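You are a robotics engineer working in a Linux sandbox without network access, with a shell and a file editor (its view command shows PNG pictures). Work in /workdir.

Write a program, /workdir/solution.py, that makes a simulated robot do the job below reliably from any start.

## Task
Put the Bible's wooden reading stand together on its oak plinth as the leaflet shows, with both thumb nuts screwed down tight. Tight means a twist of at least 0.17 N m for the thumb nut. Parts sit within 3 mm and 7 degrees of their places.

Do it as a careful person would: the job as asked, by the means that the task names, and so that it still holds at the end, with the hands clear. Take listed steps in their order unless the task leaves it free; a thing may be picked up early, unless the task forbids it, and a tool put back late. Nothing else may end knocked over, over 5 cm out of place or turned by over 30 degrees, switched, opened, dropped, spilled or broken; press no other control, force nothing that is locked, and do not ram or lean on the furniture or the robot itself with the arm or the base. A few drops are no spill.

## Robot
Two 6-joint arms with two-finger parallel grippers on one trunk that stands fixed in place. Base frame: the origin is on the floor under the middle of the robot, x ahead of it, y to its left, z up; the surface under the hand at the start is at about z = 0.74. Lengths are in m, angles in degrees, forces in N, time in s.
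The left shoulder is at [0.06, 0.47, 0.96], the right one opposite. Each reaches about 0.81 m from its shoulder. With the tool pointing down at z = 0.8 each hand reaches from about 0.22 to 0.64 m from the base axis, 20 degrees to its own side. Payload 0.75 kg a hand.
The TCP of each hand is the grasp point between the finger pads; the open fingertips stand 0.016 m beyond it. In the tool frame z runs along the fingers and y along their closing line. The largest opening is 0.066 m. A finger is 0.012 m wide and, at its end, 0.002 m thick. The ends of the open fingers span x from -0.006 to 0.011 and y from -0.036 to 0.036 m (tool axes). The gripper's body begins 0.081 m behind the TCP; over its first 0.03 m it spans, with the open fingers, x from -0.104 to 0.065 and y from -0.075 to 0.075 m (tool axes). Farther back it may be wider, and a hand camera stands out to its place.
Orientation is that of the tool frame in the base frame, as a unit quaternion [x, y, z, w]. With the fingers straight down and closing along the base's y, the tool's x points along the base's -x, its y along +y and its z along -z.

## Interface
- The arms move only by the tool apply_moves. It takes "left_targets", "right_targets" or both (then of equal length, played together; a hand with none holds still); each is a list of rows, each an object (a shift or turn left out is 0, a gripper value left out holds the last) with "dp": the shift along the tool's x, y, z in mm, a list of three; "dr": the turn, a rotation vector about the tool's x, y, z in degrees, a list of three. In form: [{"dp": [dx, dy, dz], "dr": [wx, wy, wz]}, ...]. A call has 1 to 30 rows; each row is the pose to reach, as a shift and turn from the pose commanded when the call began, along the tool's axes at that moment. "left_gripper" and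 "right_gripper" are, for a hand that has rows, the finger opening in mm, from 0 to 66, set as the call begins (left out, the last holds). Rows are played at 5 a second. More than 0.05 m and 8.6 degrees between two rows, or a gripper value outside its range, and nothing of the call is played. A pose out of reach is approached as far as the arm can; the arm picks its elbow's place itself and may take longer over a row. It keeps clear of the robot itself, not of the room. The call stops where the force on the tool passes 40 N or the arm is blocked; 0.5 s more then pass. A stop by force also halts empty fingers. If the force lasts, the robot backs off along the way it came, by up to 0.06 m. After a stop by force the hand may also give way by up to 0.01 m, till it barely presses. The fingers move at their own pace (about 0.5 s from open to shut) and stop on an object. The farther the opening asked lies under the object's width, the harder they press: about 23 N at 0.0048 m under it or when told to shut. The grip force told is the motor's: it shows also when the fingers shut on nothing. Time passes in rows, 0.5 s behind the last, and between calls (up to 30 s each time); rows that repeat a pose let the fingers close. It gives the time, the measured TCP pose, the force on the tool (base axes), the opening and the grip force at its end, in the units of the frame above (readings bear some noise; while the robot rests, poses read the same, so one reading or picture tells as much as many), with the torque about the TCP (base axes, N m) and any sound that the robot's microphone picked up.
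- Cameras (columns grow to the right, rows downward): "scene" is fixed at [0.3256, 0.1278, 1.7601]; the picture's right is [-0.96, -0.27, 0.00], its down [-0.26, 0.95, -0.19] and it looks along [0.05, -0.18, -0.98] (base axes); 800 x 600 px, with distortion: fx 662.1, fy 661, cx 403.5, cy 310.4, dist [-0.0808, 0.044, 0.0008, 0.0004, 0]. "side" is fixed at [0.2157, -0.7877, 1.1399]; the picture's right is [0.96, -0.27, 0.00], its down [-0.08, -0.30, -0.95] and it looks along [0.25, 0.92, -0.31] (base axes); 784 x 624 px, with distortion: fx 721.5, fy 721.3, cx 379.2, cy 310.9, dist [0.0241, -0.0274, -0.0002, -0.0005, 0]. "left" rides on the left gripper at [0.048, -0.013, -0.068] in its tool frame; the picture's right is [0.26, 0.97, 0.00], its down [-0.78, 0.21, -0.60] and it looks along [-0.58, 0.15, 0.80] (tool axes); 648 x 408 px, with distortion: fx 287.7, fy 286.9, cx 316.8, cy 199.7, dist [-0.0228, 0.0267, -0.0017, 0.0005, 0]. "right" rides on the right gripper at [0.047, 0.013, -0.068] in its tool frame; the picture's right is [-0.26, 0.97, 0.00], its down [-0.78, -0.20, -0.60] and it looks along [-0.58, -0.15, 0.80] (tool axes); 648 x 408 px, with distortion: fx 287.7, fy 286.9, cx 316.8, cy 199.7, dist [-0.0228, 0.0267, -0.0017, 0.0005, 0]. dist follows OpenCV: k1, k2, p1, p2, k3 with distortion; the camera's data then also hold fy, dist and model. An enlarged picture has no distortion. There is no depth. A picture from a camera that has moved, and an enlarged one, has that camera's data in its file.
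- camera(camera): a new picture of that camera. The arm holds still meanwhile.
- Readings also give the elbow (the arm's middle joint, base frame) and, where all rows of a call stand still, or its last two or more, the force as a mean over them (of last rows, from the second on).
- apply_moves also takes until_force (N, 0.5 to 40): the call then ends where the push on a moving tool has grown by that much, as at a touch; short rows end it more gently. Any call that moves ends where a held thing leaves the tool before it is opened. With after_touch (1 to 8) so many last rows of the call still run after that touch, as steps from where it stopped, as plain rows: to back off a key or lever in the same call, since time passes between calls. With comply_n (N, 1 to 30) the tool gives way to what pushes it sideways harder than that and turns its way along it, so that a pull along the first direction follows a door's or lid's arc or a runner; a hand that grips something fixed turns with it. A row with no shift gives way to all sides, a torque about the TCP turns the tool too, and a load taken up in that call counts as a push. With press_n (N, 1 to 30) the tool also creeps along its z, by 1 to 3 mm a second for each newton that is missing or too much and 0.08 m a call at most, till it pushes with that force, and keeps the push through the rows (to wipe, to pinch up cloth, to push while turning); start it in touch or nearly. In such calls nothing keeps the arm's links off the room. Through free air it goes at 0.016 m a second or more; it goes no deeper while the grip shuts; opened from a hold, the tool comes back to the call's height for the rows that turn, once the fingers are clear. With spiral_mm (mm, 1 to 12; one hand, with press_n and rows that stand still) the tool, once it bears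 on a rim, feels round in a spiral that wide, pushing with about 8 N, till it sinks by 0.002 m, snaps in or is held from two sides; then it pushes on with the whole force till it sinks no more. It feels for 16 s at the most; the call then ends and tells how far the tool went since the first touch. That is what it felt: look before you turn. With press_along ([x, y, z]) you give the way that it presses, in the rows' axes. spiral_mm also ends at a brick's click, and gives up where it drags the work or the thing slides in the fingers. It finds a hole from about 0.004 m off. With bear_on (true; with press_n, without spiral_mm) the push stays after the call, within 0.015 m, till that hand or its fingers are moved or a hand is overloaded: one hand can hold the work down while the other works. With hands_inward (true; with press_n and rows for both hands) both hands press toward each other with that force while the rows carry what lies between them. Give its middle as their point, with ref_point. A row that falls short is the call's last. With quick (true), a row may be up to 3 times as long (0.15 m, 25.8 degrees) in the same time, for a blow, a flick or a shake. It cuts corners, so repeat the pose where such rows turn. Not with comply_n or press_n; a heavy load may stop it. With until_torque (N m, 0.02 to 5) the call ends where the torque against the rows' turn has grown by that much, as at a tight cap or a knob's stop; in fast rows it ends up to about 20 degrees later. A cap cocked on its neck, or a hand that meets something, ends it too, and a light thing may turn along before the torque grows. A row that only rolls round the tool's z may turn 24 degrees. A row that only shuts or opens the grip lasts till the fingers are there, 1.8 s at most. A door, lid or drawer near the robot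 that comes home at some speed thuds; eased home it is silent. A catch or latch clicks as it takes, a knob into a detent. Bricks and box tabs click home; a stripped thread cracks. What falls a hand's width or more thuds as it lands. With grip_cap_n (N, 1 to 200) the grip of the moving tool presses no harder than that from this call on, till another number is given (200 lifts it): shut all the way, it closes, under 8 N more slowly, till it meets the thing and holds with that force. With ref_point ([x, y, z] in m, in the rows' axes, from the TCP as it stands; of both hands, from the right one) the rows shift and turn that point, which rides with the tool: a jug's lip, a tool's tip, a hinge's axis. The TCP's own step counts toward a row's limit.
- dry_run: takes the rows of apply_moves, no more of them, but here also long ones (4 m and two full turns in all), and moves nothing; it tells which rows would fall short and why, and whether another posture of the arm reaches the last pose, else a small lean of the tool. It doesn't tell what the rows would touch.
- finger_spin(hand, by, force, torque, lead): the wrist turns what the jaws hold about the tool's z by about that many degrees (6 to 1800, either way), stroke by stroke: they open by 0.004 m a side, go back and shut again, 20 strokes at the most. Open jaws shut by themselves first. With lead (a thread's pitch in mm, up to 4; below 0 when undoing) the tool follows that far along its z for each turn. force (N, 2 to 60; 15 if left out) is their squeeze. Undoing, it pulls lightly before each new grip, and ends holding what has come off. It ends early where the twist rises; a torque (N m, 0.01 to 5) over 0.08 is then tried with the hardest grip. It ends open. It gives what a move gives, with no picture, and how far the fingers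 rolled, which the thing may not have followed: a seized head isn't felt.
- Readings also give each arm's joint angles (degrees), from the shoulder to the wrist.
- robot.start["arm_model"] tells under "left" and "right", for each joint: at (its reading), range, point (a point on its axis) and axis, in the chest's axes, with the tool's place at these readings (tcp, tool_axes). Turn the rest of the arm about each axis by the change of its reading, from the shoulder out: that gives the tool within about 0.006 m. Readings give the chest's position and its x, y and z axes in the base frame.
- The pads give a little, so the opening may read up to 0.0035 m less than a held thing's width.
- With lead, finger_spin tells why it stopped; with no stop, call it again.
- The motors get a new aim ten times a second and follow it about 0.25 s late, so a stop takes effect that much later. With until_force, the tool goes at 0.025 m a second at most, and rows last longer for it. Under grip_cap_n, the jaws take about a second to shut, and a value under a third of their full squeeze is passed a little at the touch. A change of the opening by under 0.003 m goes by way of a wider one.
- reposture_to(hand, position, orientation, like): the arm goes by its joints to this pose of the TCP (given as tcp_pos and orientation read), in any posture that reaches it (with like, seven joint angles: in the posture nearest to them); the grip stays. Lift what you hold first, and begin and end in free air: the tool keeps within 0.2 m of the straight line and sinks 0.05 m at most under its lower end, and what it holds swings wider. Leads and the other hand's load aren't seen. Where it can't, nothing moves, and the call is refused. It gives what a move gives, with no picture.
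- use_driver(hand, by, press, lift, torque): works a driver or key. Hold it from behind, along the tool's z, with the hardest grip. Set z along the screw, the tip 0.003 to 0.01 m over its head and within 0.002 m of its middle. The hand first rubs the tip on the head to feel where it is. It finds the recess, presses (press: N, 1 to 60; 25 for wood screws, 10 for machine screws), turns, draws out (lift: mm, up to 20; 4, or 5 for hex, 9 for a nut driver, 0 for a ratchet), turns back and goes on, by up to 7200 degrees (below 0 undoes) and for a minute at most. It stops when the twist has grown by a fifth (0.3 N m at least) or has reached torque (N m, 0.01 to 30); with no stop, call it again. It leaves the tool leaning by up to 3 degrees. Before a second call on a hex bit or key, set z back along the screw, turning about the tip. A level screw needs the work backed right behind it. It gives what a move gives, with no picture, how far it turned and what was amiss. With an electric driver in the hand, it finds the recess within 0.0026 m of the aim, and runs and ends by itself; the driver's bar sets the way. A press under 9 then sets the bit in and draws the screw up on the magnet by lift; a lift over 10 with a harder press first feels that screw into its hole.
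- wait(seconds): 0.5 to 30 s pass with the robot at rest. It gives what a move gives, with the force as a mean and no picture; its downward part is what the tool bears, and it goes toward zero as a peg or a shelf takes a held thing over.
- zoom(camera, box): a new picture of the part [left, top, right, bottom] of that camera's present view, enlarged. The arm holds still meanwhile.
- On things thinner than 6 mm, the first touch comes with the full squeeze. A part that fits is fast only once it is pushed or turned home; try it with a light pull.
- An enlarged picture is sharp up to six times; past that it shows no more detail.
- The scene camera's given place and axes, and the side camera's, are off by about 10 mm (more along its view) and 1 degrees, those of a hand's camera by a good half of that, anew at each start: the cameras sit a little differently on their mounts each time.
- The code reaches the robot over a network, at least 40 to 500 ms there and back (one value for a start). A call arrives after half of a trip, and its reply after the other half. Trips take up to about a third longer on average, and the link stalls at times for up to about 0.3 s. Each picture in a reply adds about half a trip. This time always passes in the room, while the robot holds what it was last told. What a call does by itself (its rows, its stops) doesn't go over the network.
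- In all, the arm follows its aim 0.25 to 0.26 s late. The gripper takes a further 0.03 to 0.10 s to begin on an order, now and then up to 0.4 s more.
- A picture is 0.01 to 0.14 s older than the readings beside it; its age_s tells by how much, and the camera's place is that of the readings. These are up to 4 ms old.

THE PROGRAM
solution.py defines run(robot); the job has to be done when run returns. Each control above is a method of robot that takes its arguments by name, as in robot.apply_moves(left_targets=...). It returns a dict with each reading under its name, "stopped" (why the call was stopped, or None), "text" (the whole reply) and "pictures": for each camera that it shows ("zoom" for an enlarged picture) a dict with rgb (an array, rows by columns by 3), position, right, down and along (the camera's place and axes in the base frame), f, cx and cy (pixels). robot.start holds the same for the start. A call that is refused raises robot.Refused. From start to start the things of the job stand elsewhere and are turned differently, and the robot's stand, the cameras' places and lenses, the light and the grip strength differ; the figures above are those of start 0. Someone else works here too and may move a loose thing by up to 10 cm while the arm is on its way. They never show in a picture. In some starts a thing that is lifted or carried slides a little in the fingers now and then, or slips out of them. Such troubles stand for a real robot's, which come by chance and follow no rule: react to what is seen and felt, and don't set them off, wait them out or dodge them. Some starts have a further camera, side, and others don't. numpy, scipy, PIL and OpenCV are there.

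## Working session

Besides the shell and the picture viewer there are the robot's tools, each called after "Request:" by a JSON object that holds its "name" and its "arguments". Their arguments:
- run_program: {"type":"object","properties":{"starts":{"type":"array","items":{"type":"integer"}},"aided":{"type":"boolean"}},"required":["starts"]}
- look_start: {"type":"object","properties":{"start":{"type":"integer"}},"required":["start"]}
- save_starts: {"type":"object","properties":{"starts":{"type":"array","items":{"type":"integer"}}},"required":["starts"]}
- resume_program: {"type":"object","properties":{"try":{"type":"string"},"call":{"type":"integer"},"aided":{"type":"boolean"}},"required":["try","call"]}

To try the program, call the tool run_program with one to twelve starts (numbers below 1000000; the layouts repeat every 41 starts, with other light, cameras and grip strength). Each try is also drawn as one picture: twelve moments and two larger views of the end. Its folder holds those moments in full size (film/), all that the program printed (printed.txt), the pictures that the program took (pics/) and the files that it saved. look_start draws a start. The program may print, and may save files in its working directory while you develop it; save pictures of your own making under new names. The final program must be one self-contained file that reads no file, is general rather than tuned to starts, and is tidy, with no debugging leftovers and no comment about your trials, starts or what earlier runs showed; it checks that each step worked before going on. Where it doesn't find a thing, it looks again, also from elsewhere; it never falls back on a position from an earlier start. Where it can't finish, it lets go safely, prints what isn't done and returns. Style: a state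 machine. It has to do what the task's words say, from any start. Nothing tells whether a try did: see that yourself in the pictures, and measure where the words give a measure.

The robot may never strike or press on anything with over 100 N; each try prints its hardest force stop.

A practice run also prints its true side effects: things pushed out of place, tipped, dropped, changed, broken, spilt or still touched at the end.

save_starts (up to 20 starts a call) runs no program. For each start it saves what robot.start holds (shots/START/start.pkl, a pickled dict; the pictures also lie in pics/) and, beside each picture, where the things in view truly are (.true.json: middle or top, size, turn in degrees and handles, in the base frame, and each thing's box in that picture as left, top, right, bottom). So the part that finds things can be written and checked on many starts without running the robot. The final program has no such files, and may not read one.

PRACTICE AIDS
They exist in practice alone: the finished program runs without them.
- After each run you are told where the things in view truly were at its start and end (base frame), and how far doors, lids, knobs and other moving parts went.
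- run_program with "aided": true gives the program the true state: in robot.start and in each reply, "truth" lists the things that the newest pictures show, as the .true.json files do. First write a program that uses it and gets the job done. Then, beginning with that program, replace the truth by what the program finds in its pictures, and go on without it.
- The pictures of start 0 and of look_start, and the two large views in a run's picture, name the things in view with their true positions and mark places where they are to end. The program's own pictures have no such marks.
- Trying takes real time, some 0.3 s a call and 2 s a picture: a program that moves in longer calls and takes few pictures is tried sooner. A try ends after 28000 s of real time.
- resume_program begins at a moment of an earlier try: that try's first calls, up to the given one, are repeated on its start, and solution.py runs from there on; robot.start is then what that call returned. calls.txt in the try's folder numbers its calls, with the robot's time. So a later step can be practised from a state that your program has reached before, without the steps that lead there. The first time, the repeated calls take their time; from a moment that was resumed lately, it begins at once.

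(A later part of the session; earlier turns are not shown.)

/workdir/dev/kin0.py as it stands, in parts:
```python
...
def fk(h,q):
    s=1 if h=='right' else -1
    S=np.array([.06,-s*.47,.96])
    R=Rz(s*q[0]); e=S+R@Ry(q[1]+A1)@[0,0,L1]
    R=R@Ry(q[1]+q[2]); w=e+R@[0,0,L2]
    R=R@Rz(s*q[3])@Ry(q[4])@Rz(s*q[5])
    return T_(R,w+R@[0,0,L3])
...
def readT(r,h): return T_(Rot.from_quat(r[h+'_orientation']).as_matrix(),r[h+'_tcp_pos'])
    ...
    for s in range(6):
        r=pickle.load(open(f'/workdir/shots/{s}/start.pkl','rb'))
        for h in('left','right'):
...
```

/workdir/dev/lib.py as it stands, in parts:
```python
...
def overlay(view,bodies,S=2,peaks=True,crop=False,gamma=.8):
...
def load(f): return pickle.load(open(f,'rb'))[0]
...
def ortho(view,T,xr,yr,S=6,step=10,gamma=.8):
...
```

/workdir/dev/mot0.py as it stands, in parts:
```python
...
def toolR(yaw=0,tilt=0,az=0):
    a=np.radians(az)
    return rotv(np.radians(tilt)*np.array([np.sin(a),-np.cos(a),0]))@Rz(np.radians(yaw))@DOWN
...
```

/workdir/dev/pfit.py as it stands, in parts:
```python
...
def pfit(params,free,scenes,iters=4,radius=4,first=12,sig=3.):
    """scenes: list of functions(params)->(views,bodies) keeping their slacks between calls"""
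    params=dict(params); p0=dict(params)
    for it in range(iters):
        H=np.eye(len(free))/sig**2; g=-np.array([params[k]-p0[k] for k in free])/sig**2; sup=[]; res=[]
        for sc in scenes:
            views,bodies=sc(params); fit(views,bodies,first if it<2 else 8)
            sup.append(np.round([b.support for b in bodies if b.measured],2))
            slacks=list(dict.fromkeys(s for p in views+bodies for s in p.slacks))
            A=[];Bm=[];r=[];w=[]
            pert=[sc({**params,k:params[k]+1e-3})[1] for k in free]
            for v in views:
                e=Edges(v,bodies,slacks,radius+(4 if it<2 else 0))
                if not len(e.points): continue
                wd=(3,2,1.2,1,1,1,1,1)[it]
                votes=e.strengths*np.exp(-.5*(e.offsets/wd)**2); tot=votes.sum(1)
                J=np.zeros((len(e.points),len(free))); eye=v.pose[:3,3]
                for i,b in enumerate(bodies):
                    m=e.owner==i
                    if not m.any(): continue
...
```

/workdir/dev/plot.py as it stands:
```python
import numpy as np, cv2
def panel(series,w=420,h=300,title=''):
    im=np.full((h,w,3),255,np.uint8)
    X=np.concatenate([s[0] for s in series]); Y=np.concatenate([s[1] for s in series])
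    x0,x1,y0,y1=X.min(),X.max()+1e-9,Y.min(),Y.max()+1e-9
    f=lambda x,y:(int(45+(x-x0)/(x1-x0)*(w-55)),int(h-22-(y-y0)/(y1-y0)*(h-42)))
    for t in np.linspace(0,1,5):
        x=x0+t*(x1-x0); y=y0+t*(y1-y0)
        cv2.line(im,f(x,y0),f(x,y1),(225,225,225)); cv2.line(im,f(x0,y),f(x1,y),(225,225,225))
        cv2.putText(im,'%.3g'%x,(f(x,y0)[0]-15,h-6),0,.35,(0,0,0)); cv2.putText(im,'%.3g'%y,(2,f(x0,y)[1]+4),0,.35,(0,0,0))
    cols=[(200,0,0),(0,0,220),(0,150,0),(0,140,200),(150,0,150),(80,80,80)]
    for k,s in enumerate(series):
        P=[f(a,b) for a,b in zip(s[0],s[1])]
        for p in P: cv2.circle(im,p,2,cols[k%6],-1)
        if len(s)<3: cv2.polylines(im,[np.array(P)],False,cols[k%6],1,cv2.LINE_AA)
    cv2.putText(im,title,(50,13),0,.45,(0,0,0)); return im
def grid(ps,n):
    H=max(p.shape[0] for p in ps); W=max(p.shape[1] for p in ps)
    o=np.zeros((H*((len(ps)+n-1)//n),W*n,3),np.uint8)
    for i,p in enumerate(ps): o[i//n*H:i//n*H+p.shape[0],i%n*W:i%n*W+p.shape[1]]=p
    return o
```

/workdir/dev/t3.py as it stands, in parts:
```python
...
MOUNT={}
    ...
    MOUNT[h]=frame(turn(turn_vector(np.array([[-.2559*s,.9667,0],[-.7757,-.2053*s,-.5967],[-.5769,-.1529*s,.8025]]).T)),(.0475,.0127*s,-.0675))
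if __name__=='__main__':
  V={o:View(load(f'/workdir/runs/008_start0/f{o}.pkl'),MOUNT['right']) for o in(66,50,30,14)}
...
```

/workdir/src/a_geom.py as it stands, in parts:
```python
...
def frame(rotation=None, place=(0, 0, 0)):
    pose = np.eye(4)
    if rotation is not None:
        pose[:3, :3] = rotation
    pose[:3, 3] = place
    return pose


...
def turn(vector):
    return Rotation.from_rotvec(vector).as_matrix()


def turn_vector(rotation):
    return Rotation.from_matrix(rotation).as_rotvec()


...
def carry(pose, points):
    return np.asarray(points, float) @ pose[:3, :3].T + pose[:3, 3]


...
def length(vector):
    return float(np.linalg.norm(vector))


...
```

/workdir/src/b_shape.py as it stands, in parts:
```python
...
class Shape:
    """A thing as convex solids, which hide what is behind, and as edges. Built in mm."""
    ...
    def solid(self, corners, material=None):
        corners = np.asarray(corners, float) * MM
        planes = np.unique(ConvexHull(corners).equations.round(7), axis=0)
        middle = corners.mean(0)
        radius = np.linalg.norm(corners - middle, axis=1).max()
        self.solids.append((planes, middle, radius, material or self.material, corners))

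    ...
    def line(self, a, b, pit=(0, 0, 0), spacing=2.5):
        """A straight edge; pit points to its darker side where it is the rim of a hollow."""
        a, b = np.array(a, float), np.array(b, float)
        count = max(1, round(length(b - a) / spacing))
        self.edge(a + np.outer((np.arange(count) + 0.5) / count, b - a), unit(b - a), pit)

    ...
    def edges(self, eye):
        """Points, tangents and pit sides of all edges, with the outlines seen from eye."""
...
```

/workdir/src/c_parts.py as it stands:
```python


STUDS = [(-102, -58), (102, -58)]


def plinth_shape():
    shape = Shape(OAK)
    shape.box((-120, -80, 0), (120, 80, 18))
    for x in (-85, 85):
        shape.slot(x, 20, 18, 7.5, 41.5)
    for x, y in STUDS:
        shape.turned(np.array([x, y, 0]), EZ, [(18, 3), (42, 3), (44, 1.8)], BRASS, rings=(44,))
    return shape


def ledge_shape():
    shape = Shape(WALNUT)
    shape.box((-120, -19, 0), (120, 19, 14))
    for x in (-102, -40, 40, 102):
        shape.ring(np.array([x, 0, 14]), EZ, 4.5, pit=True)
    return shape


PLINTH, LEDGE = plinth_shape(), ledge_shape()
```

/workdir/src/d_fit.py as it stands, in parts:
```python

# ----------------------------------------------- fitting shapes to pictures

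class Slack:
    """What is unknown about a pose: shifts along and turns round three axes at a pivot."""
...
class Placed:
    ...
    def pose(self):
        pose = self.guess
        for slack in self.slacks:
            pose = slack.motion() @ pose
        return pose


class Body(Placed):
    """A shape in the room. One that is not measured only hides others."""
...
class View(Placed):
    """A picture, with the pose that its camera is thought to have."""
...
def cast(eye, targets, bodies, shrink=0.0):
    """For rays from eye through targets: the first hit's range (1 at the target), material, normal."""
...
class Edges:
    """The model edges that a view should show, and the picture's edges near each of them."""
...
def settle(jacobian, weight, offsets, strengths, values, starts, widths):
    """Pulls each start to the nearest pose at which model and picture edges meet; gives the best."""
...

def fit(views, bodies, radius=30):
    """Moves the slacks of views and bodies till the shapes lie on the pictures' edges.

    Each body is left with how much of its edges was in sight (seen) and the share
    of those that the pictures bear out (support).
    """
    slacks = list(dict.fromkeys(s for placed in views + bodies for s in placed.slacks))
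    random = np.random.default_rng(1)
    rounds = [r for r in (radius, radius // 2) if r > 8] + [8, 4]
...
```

View /tmp/m.png

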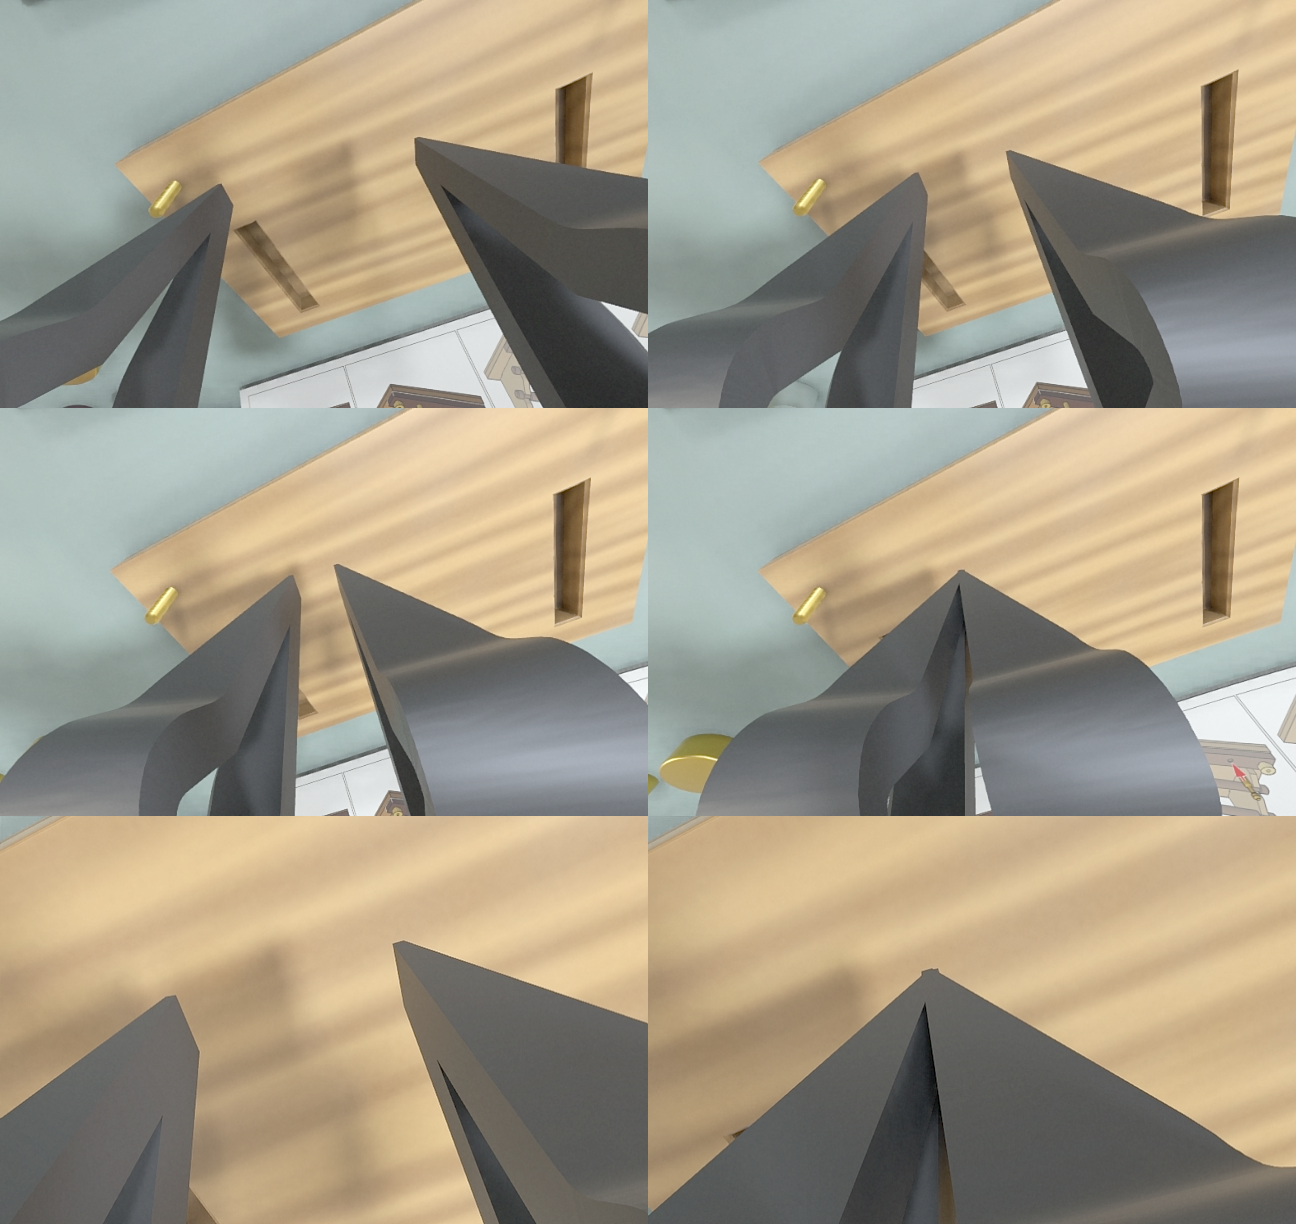

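```bash
cd /workdir/dev; cat > t5.py <<'E'
from t3 import *
import time
def fingers(o,p):
    s=Shape(BLACK)
    for g in(1,-1):
        f=lambda x,y,z:(x,g*(y+o/2),z)
        A,B,A2,B2=f(p['xa'],p['ya'],p['za']),f(p['xb'],p['yb'],p['zb']),f(p['xa'],p['t'],p['za']),f(p['xb'],p['t'],p['zb'])
        O,I=f(p['xo'],p['yo'],-22),f(p['xi'],p['yi'],-22)
        s.solid([A,B,A2,B2,O,I,f(p['xo'],p['yi'],-22),f(p['xi'],p['yo'],-22)])
        s.solid([f(x,y,z) for x,z in[(p['xo'],-22),(p['xi'],-22),(24,-34),(32,-48),(30,-80),(-30,-80),(-30,-45)] for y in(p['yi'],p['yo']+(0 if z>-23 else 4))])
        for a,b,n in[(A,B,7),(A,A2,2),(A2,O,14),(B,I,14)]:
            s.line(a,b,spacing=length(np.subtract(a,b))/n)
    return s
P0=dict(xa=4.5,ya=0,za=15,xb=-4.5,yb=0,zb=15,t=1.5,xo=11.5,yo=17,xi=-19.5,yi=3.4)
def scene(pics,h):
    sl=Slack(MOUNT[h][:3,3],3.5,.5); vs=[View(p,MOUNT[h],[sl]) for p,o in pics]
    return lambda p:(vs,[Body(fingers(pics[0][1],p),np.eye(4))]),sl
if __name__=='__main__':
    S=[];SL=[]
    for s in range(40):
        r=pickle.load(open(f'/workdir/shots/{s}/start.pkl','rb'))
        for h in('left','right'):
            sc,sl=scene([(r['pictures'][h],66)],h); v,b=sc(P0); fit(v,b,40)
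            if b[0].support>.5: S.append(sc); SL.append((h,sl))
            else: print(s,h,b[0].support)
    t=time.time(); p=pfit(P0,list(P0),S,iters=4); print(time.time()-t)
    for h in('left','right'):
        V=np.array([sl.value*sl.scale for hh,sl in SL if hh==h])/np.r_[[MM]*3,[DEG]*3]; print(h,V.mean(0),V.std(0))
    cv2.imwrite('/tmp/m.png',grid([overlay(S[i](p)[0][0],S[i](p)[1],S=1) for i in range(0,60,10)],2))
E
time python3 t5.py
```

```text
0 left 0.4026651318015009
9 left 0.3510829233592403
14 left 0.2364026810908954
18 left 0.2928312986164485
23 left 0.3081367971205445
26 left 0.27260931471805405
33 right 0.3210525405263971
{'xa': '10.25+-0.66', 'ya': '-2.70+-0.46', 'za': '11.80+-1.23', 'xb': '1.38+-0.77', 'yb': '-2.90+-0.46', 'zb': '11.36+-1.22', 't': '-1.19+-0.49', 'xo': '17.24+-0.50', 'yo': '12.86+-1.00', 'xi': '-10.55+-1.13', 'yi': '0.36+-0.57'}
rms 0.19 support 0.91
9.60352873802185
left [-0.372  0.273 -0.907 -0.056 -0.043 -0.065] [3.603 3.205 5.686 0.255 0.23  0.254]
right [-0.589 -1.042  1.224 -0.107  0.02   0.182] [4.165 2.819 4.922 0.247 0.237 0.3  ]
real	0m13.928s
user	0m12.869s
sys	0m0.922s
```

View /tmp/m.png

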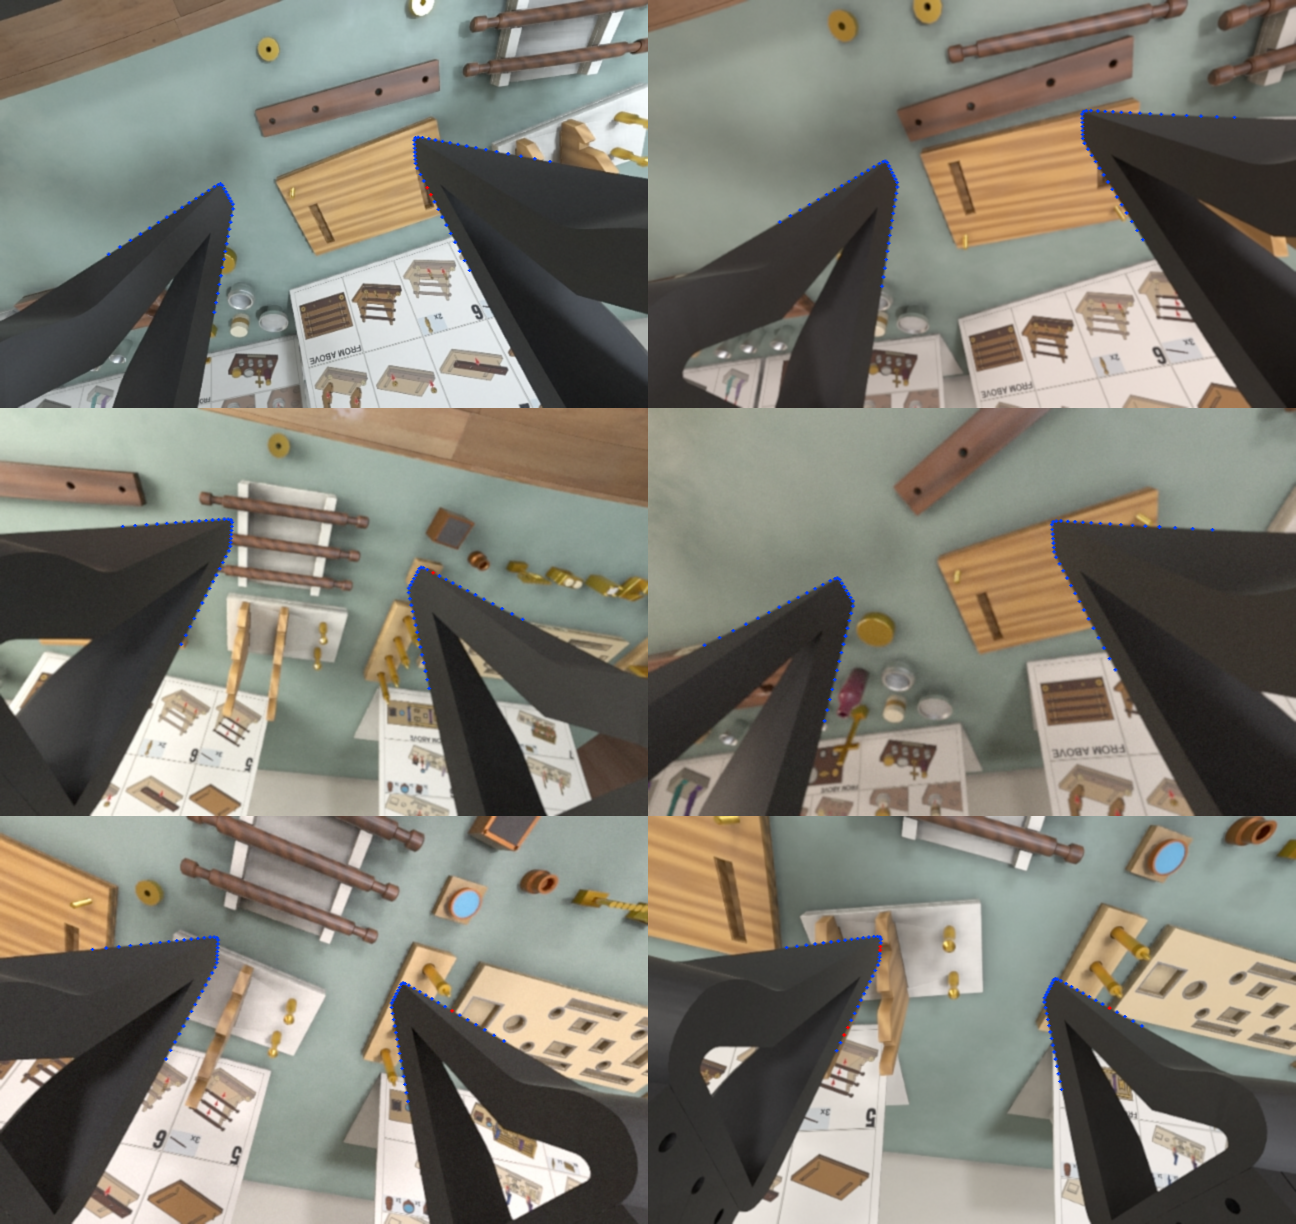

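```bash
cd /workdir; python3 - <<'E'
s=open('src/d_fit.py').read()
i=s.index('def fit(views')
s=s[:i]+'''def fit(sights, radius=30):
    """Moves the slacks of (view, bodies) pairs till the shapes lie on the pictures' edges.

    Each body is left with how much of its edges was in sight (seen) and the share
    of those that the pictures bear out (support).
    """
    bodies = list(dict.fromkeys(body for _, shown in sights for body in shown))
    slacks = list(dict.fromkeys(s for placed in [view for view, _ in sights] + bodies for s in placed.slacks))
    random = np.random.default_rng(1)
    for reach in [r for r in (radius, radius // 2) if r > 8] + [8, 4]:
        found = [Edges(view, shown, slacks, reach) for view, shown in sights]
        jacobian, weight, offsets, strengths = (
            np.concatenate([getattr(edges, name) for edges in found])
            for name in ("jacobian", "weight", "offsets", "strengths"))
        values = np.concatenate([slack.value for slack in slacks])
        starts = values[None]
        if reach > 8 and len(weight):
            scatter = random.normal(size=(15, len(values)))
            moved = np.sqrt(np.mean((scatter @ jacobian.T) ** 2))
            starts = np.vstack([starts, values + scatter * min(1.2, 0.45 * reach / (moved + 1e-9))])
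        widths = np.geomspace(reach / 3.5, max(0.9, reach / 14), 9)
        values, agreement, information = settle(jacobian, weight, offsets, strengths, values, starts, widths)
        spread = np.sqrt(np.diag(np.linalg.inv(information)))
        for k, slack in enumerate(slacks):
            slack.value, slack.spread = values[6 * k:6 * k + 6], spread[6 * k:6 * k + 6]
    owners = np.array([bodies.index(shown[k]) for edges, (_, shown) in zip(found, sights) for k in edges.owner])
    for index, body in enumerate(bodies):
        mine = owners == index
        body.seen = float(weight[mine].sum())
        body.support = float(agreement[mine] @ weight[mine]) / (body.seen + 1e-9)
'''
open('src/d_fit.py','w').write(s)
s=open('dev/pfit.py').read()
s=s.replace("views,bodies=sc(params); fit(views,bodies,first if it<2 else 8)","sights=sc(params); fit(sights,first if it<2 else 8); views=[v for v,_ in sights]; bodies=[b for _,bs in sights for b in bs]")
s=s.replace("pert=[sc({**params,k:params[k]+1e-3})[1] for k in free]\n            for v in views:","perts=[sc({**params,k:params[k]+1e-3}) for k in free]\n            for n,(v,bodies) in enumerate(sights):\n                pert=[x[n][1] for x in perts]")
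s=s.replace("if b.measured],2))","if b.measured and b.seen>3],2))")
open('dev/pfit.py','w').write(s)
s=open('dev/t5.py').read()
s=s.replace("return lambda p:(vs,[Body(fingers(pics[0][1],p),np.eye(4))]),sl","return lambda p:[(v,[Body(fingers(o,p),np.eye(4))]) for v,(_,o) in zip(vs,pics)],sl")
s=s.replace("v,b=sc(P0); fit(v,b,40)","x=sc(P0); fit(x,60); b=x[0][1]")
s=s.replace("    t=time.time()","""    sc,sl=scene([(load(f'/workdir/runs/008_start0/{k}{n}.pkl'),o) for k in 'fz' for n,o in((66,66),(50,50.2),(30,30),(14,13.9))],'right'); fit(sc(P0)[:4],60); S.append(sc)
    t=time.time()""")
s=s.replace("overlay(S[i](p)[0][0],S[i](p)[1],S=1) for i in range(0,60,10)","overlay(*x,S=1) for x in S[-1](p)[2:8]").replace("iters=4","iters=7,sig=10")
s=s.replace("xa=4.5,ya=0,za=15,xb=-4.5,yb=0,zb=15,t=1.5,xo=11.5,yo=17,xi=-19.5,yi=3.4","xa=8,ya=-.5,za=16,xb=-1.2,yb=-.5,zb=16,t=1,xo=15.5,yo=16,xi=-14,yi=2.6")
open('dev/t5.py','w').write(s)
E
cd dev; time python3 t5.py
```

```text
0 left 0.42753389479785203
14 left 0.4770610752318209
33 right 0.32956209715829304
{'xa': '7.77+-0.41', 'ya': '0.05+-0.05', 'za': '18.16+-0.42', 'xb': '-2.00+-0.41', 'yb': '-0.12+-0.04', 'zb': '17.77+-0.42', 't': '1.66+-0.07', 'xo': '15.82+-0.41', 'yo': '19.06+-0.28', 'xi': '-16.25+-0.44', 'yi': '3.78+-0.08'}
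rms 0.19 support 0.93
21.308310747146606
left [-0.444 -0.7   -1.012 -0.087 -0.044 -0.049] [4.638 3.639 6.571 0.279 0.232 0.296]
right [ 0.311 -0.011  0.932 -0.124  0.047  0.178] [4.458 3.065 6.099 0.273 0.245 0.309]
real	0m25.726s
user	0m24.592s
sys	0m0.849s
```

```bash
cd /workdir; cat >> src/c_parts.py <<'E'


def finger_shape(opening):
    """Both fingers in the tool frame, at an opening in m."""
    shape = Shape(BLACK)
    for sign in (1, -1):
        def at(x, y, z):
            return x, sign * (y + opening / MM / 2), z
        tip = [at(x, y, 17.7) for x in (7.7, -2.1) for y in (0, 1.6)]
        root = [at(x, y, -22.3) for x in (15.7, -16.3) for y in (3.8, 19.1)]
        shape.solid(tip + root)
        shape.solid([at(x, y, z) for x, z in ((15.7, -22.3), (-16.3, -22.3), (19, -33), (-24, -45))
                     for y in (3.8, 19 - 0.25 * (z + 22))])
        shape.solid([at(x, y, z) for x, z in ((19, -33), (27, -42), (31, -54), (28, -80), (-36, -80), (-24, -45))
                     for y in (5, 25)])
        for a, b in ((tip[0], tip[2]), (tip[0], tip[1]), (tip[1], root[1]), (tip[2], root[2])):
            shape.line(a, b, spacing=1.5 if b in tip else 3)
    return shape


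def nominal_mount(side):
    """The hand camera's pose in the tool frame; side is 1 for the left hand, -1 for the right."""
    axes = np.array([(0.2559 * side, 0.9667, 0), (-0.7757, 0.2053 * side, -0.5967), (-0.5769, 0.1529 * side, 0.8025)])
    return frame(turn(turn_vector(axes.T)), (0.0475, -0.0127 * side, -0.0675))
E
cat >> dev/lib.py <<'E'
def rays(view,step=2):
    u,v=np.meshgrid(np.arange(0,view.size[0],step),np.arange(0,view.size[1],step))
    K=np.array([[view.focal[0],0,view.centre[0]],[0,view.focal[1],view.centre[1]],[0,0,1]])
    n=cv2.undistortPoints(np.stack([u,v],-1).reshape(-1,1,2).astype(float),K,view.distortion).reshape(-1,2)
    return carry(view.pose,np.c_[n,np.ones(len(n))]),u.shape
def tint(view,bodies,S=1):
    t,sh=rays(view); r,m,n=cast(view.pose[:3,3],t,bodies); m=m.reshape(sh)
    im=overlay(view,bodies,S=S,gamma=.6); m=cv2.resize(m.astype(np.uint8),im.shape[1::-1],interpolation=cv2.INTER_NEAREST)
    im[m==BLACK]=im[m==BLACK]*.7+(0,0,70); return im
E
cd dev; cat > t4.py <<'E'
from lib import *
M=nominal_mount(-1); sl=Slack(M[:3,3],5,.5)
S=[(View(load(f'/workdir/runs/008_start0/f{n}.pkl'),M,[sl]),[Body(finger_shape(n*MM),np.eye(4))]) for n in(66,30,14,0)]
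fit(S[:3],60); print(sl.value*sl.scale*1000,[b[0].support for v,b in S])
cv2.imwrite('/tmp/m.png',grid([tint(*x) for x in S],2))
E
python3 t4.py
```

```text
[  5.508  -0.392   1.208 -10.154  -5.157  -3.527] [0.9497816500141893, 0.8946521329984471, 0.9132775301192861, 0.0]
```

View /tmp/m.png

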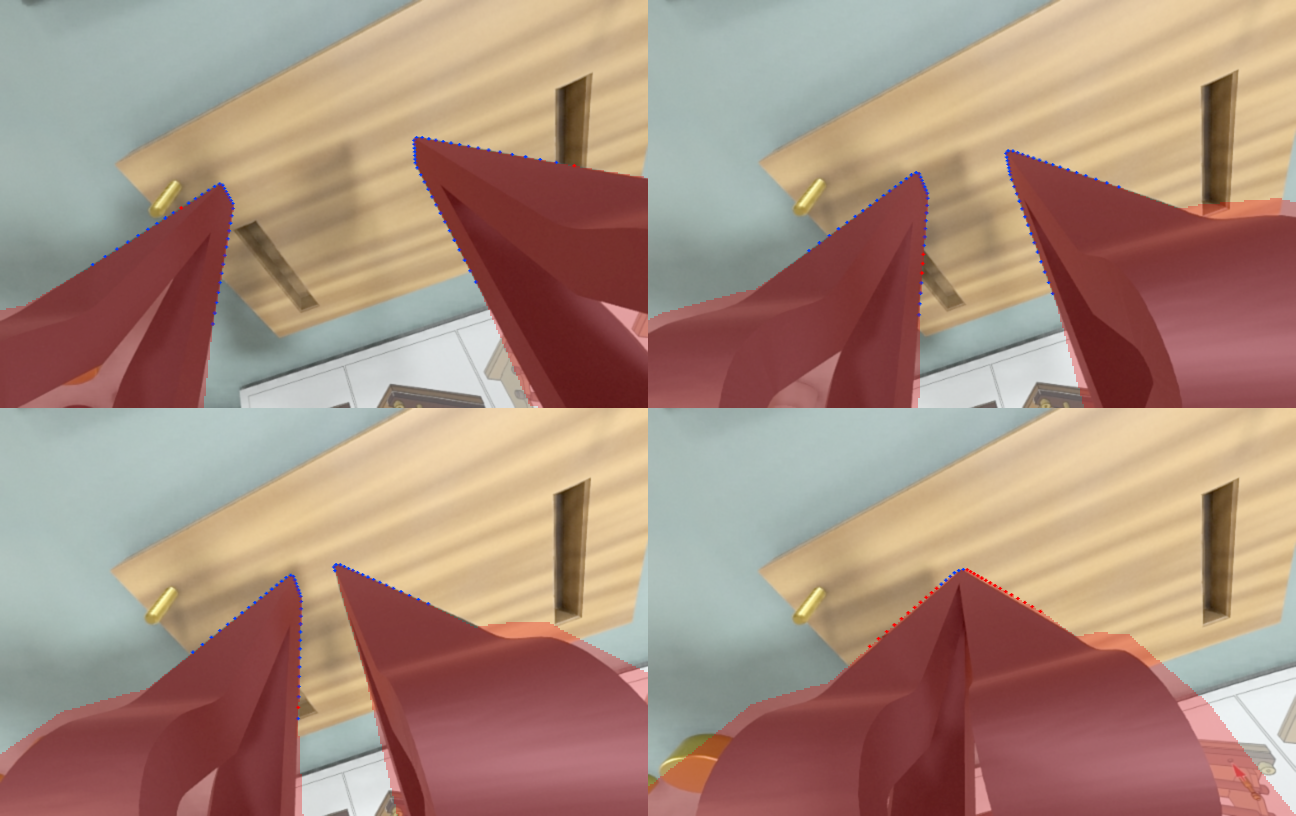

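```bash
cd /workdir/dev; cat > t4.py <<'E'
from lib import *
g=lambda f:(255*(cv2.imread(f)/255)**.7).astype(np.uint8)
ims=[g('/workdir/runs/003_start0/pics/006_zoom.png'),g('/workdir/runs/003_start0/pics/007_zoom.png'),g('/workdir/runs/006_start0/l4.png'),g('/workdir/runs/006_start0/l2.png')]
cv2.imwrite('/tmp/m.png',grid(ims,2)[:1040])
E
python3 t4.py
```

```text
(no output)
```

View /tmp/m.png

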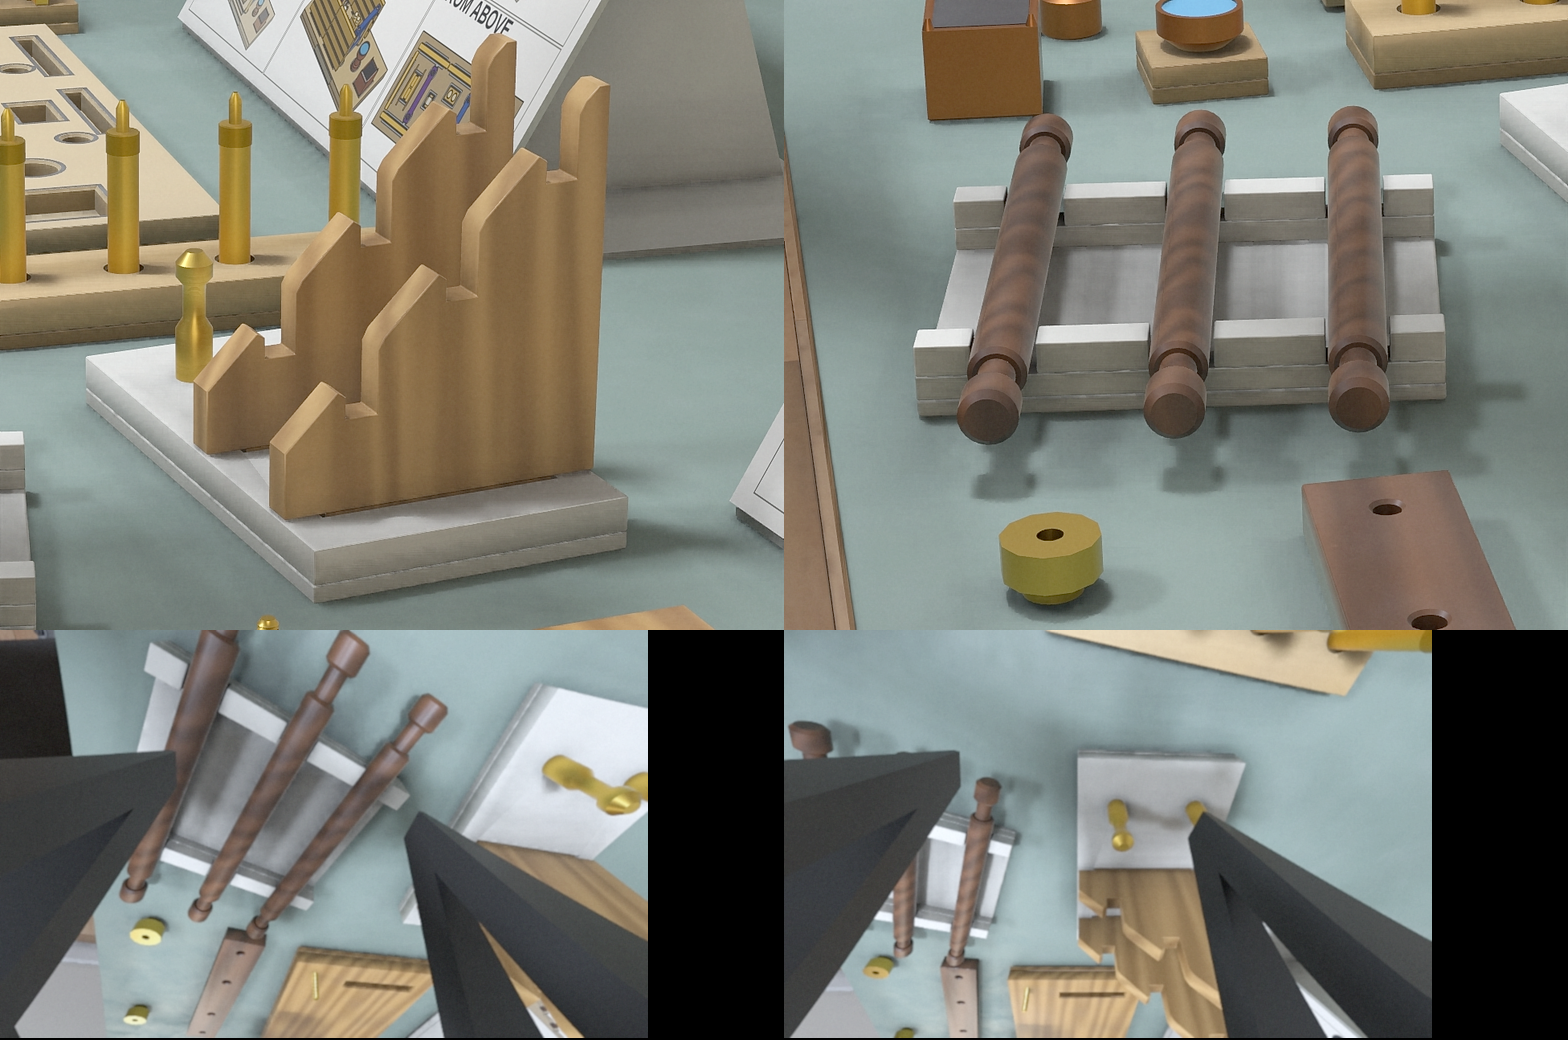

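```bash
cd /workdir/dev; cat > t4.py <<'E'
from lib import *
import kin0
ims=[]
for k,yaw in enumerate((0,90,-15,75)):
    if k<2: continue
    v=View(load(f'/workdir/runs/008_start0/s{k}.pkl'))
    import mot0
    T=frame(mot0.toolR(yaw),[.36,-.2,.9])
    F=frame(np.array([[1,0,0],[0,0,1],[0,-1,0.]])) if k==2 else frame(np.array([[0,0,-1],[1,0,0],[0,-1,0.]]))
    ims.append(ortho(v,T@F,(-160,160),(-30,260),S=2,step=20,gamma=.5))
cv2.imwrite('/tmp/m.png',grid(ims,2))
r=pickle.load(open('/workdir/shots/0/start.pkl','rb'))
print(r['arm_model']['right']['range'],r['arm_model']['left']['range'])
E=[]
for s in range(40):
    r=pickle.load(open(f'/workdir/shots/{s}/start.pkl','rb'))
    for h in('left','right'):
        q=np.radians(np.array(r['arm_model'][h]['at'])[kin0.IDX]); E.append(np.r_[(kin0.fk(h,q)-kin0.readT(r,h))[:3,3]*1000,r[h+'_tcp_pos'],np.degrees(q)])
E=np.array(E); print(np.abs(E[:,:3]).max(0)); 
for k in(0,1): print(E[k::2,3:].min(0),E[k::2,3:].max(0))
E
python3 t4.py
```

```text
[[-175.0, 175.0], [-104.0, 70.0], [0.0, 0.0], [2.0, 178.0], [-175.0, 175.0], [-105.0, 126.0], [-175.0, 175.0]] [[-175.0, 175.0], [-104.0, 70.0], [0.0, 0.0], [2.0, 178.0], [-175.0, 175.0], [-105.0, 126.0], [-175.0, 175.0]]
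[0.5802 0.6353 0.642 ]
[  0.2608   0.0762   0.944  -48.24     1.81    56.62    -0.22    70.25   -48.14  ] [  0.441    0.741    1.0847  60.56    27.36   106.17     0.17    98.75    60.28  ]
[ 0.2723 -0.3061  0.9764 26.74    2.29   57.53   -0.15   78.57   26.55  ] [ 0.4272 -0.0517  1.0755 61.89   30.67   99.69    0.26   98.78   61.57  ]
```

View /tmp/m.png

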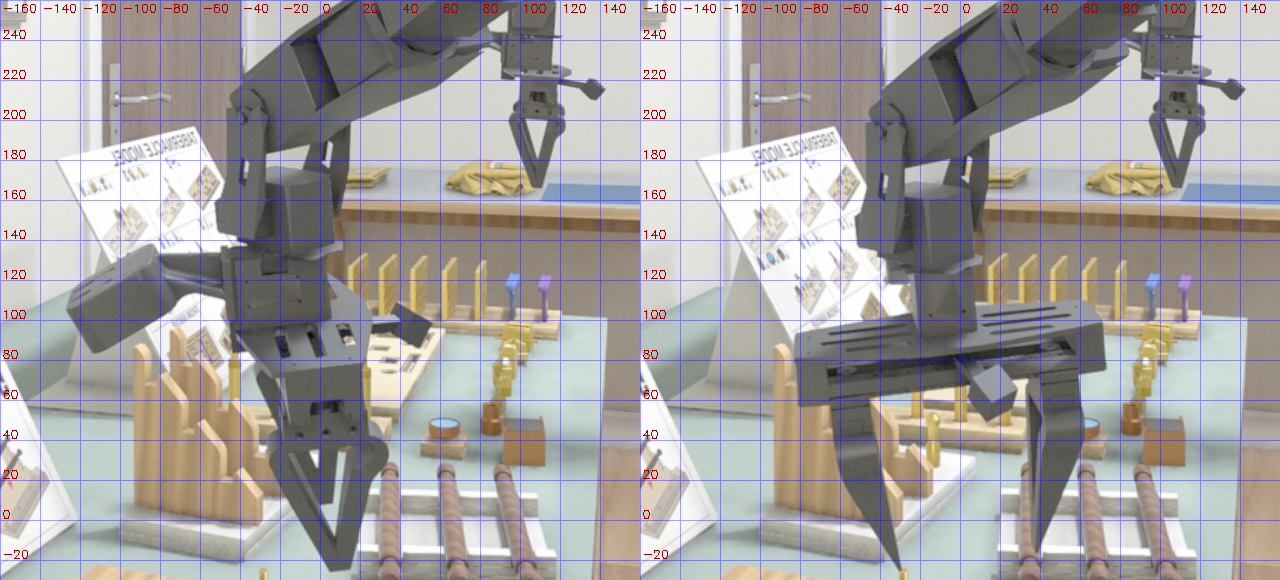

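```bash
cd /workdir/dev; cat > t4.py <<'E'
from lib import *
import kin0
log=pickle.load(open('/workdir/runs/007_start14/log.pkl','rb'))
def J(q,h='right'):
    T=kin0.fk(h,q); return np.array([np.r_[(kin0.fk(h,q+1e-5*e)-T)[:3,3],turn_vector(kin0.fk(h,q+1e-5*e)[:3,:3]@T[:3,:3].T)] for e in np.eye(6)]).T/1e-5
tau=np.array([J(l[2]).T@np.r_[l[4],l[5]] for l in log]); e=np.array([l[2]-l[1] for l in log])
for j in range(6):
    k=np.polyfit(e[:,j],tau[:,j],1); print(j,k,np.corrcoef(e[:,j],tau[:,j])[0,1].round(2),tau[:,j].std().round(3))
cv2.imwrite('/tmp/m.png',grid([panel([(e[:,j]/DEG,tau[:,j],0)],title=str(j)) for j in range(6)],3))
E
python3 t4.py
```

```text
0 [17.246 -0.017] 0.27 0.237
1 [113.305  -0.608] 0.92 1.431
2 [34.873 -0.624] 0.15 1.138
3 [23.755 -0.008] 0.4 0.161
4 [-15.863  -0.191] -0.09 0.756
5 [2.992 0.001] 0.51 0.036
```

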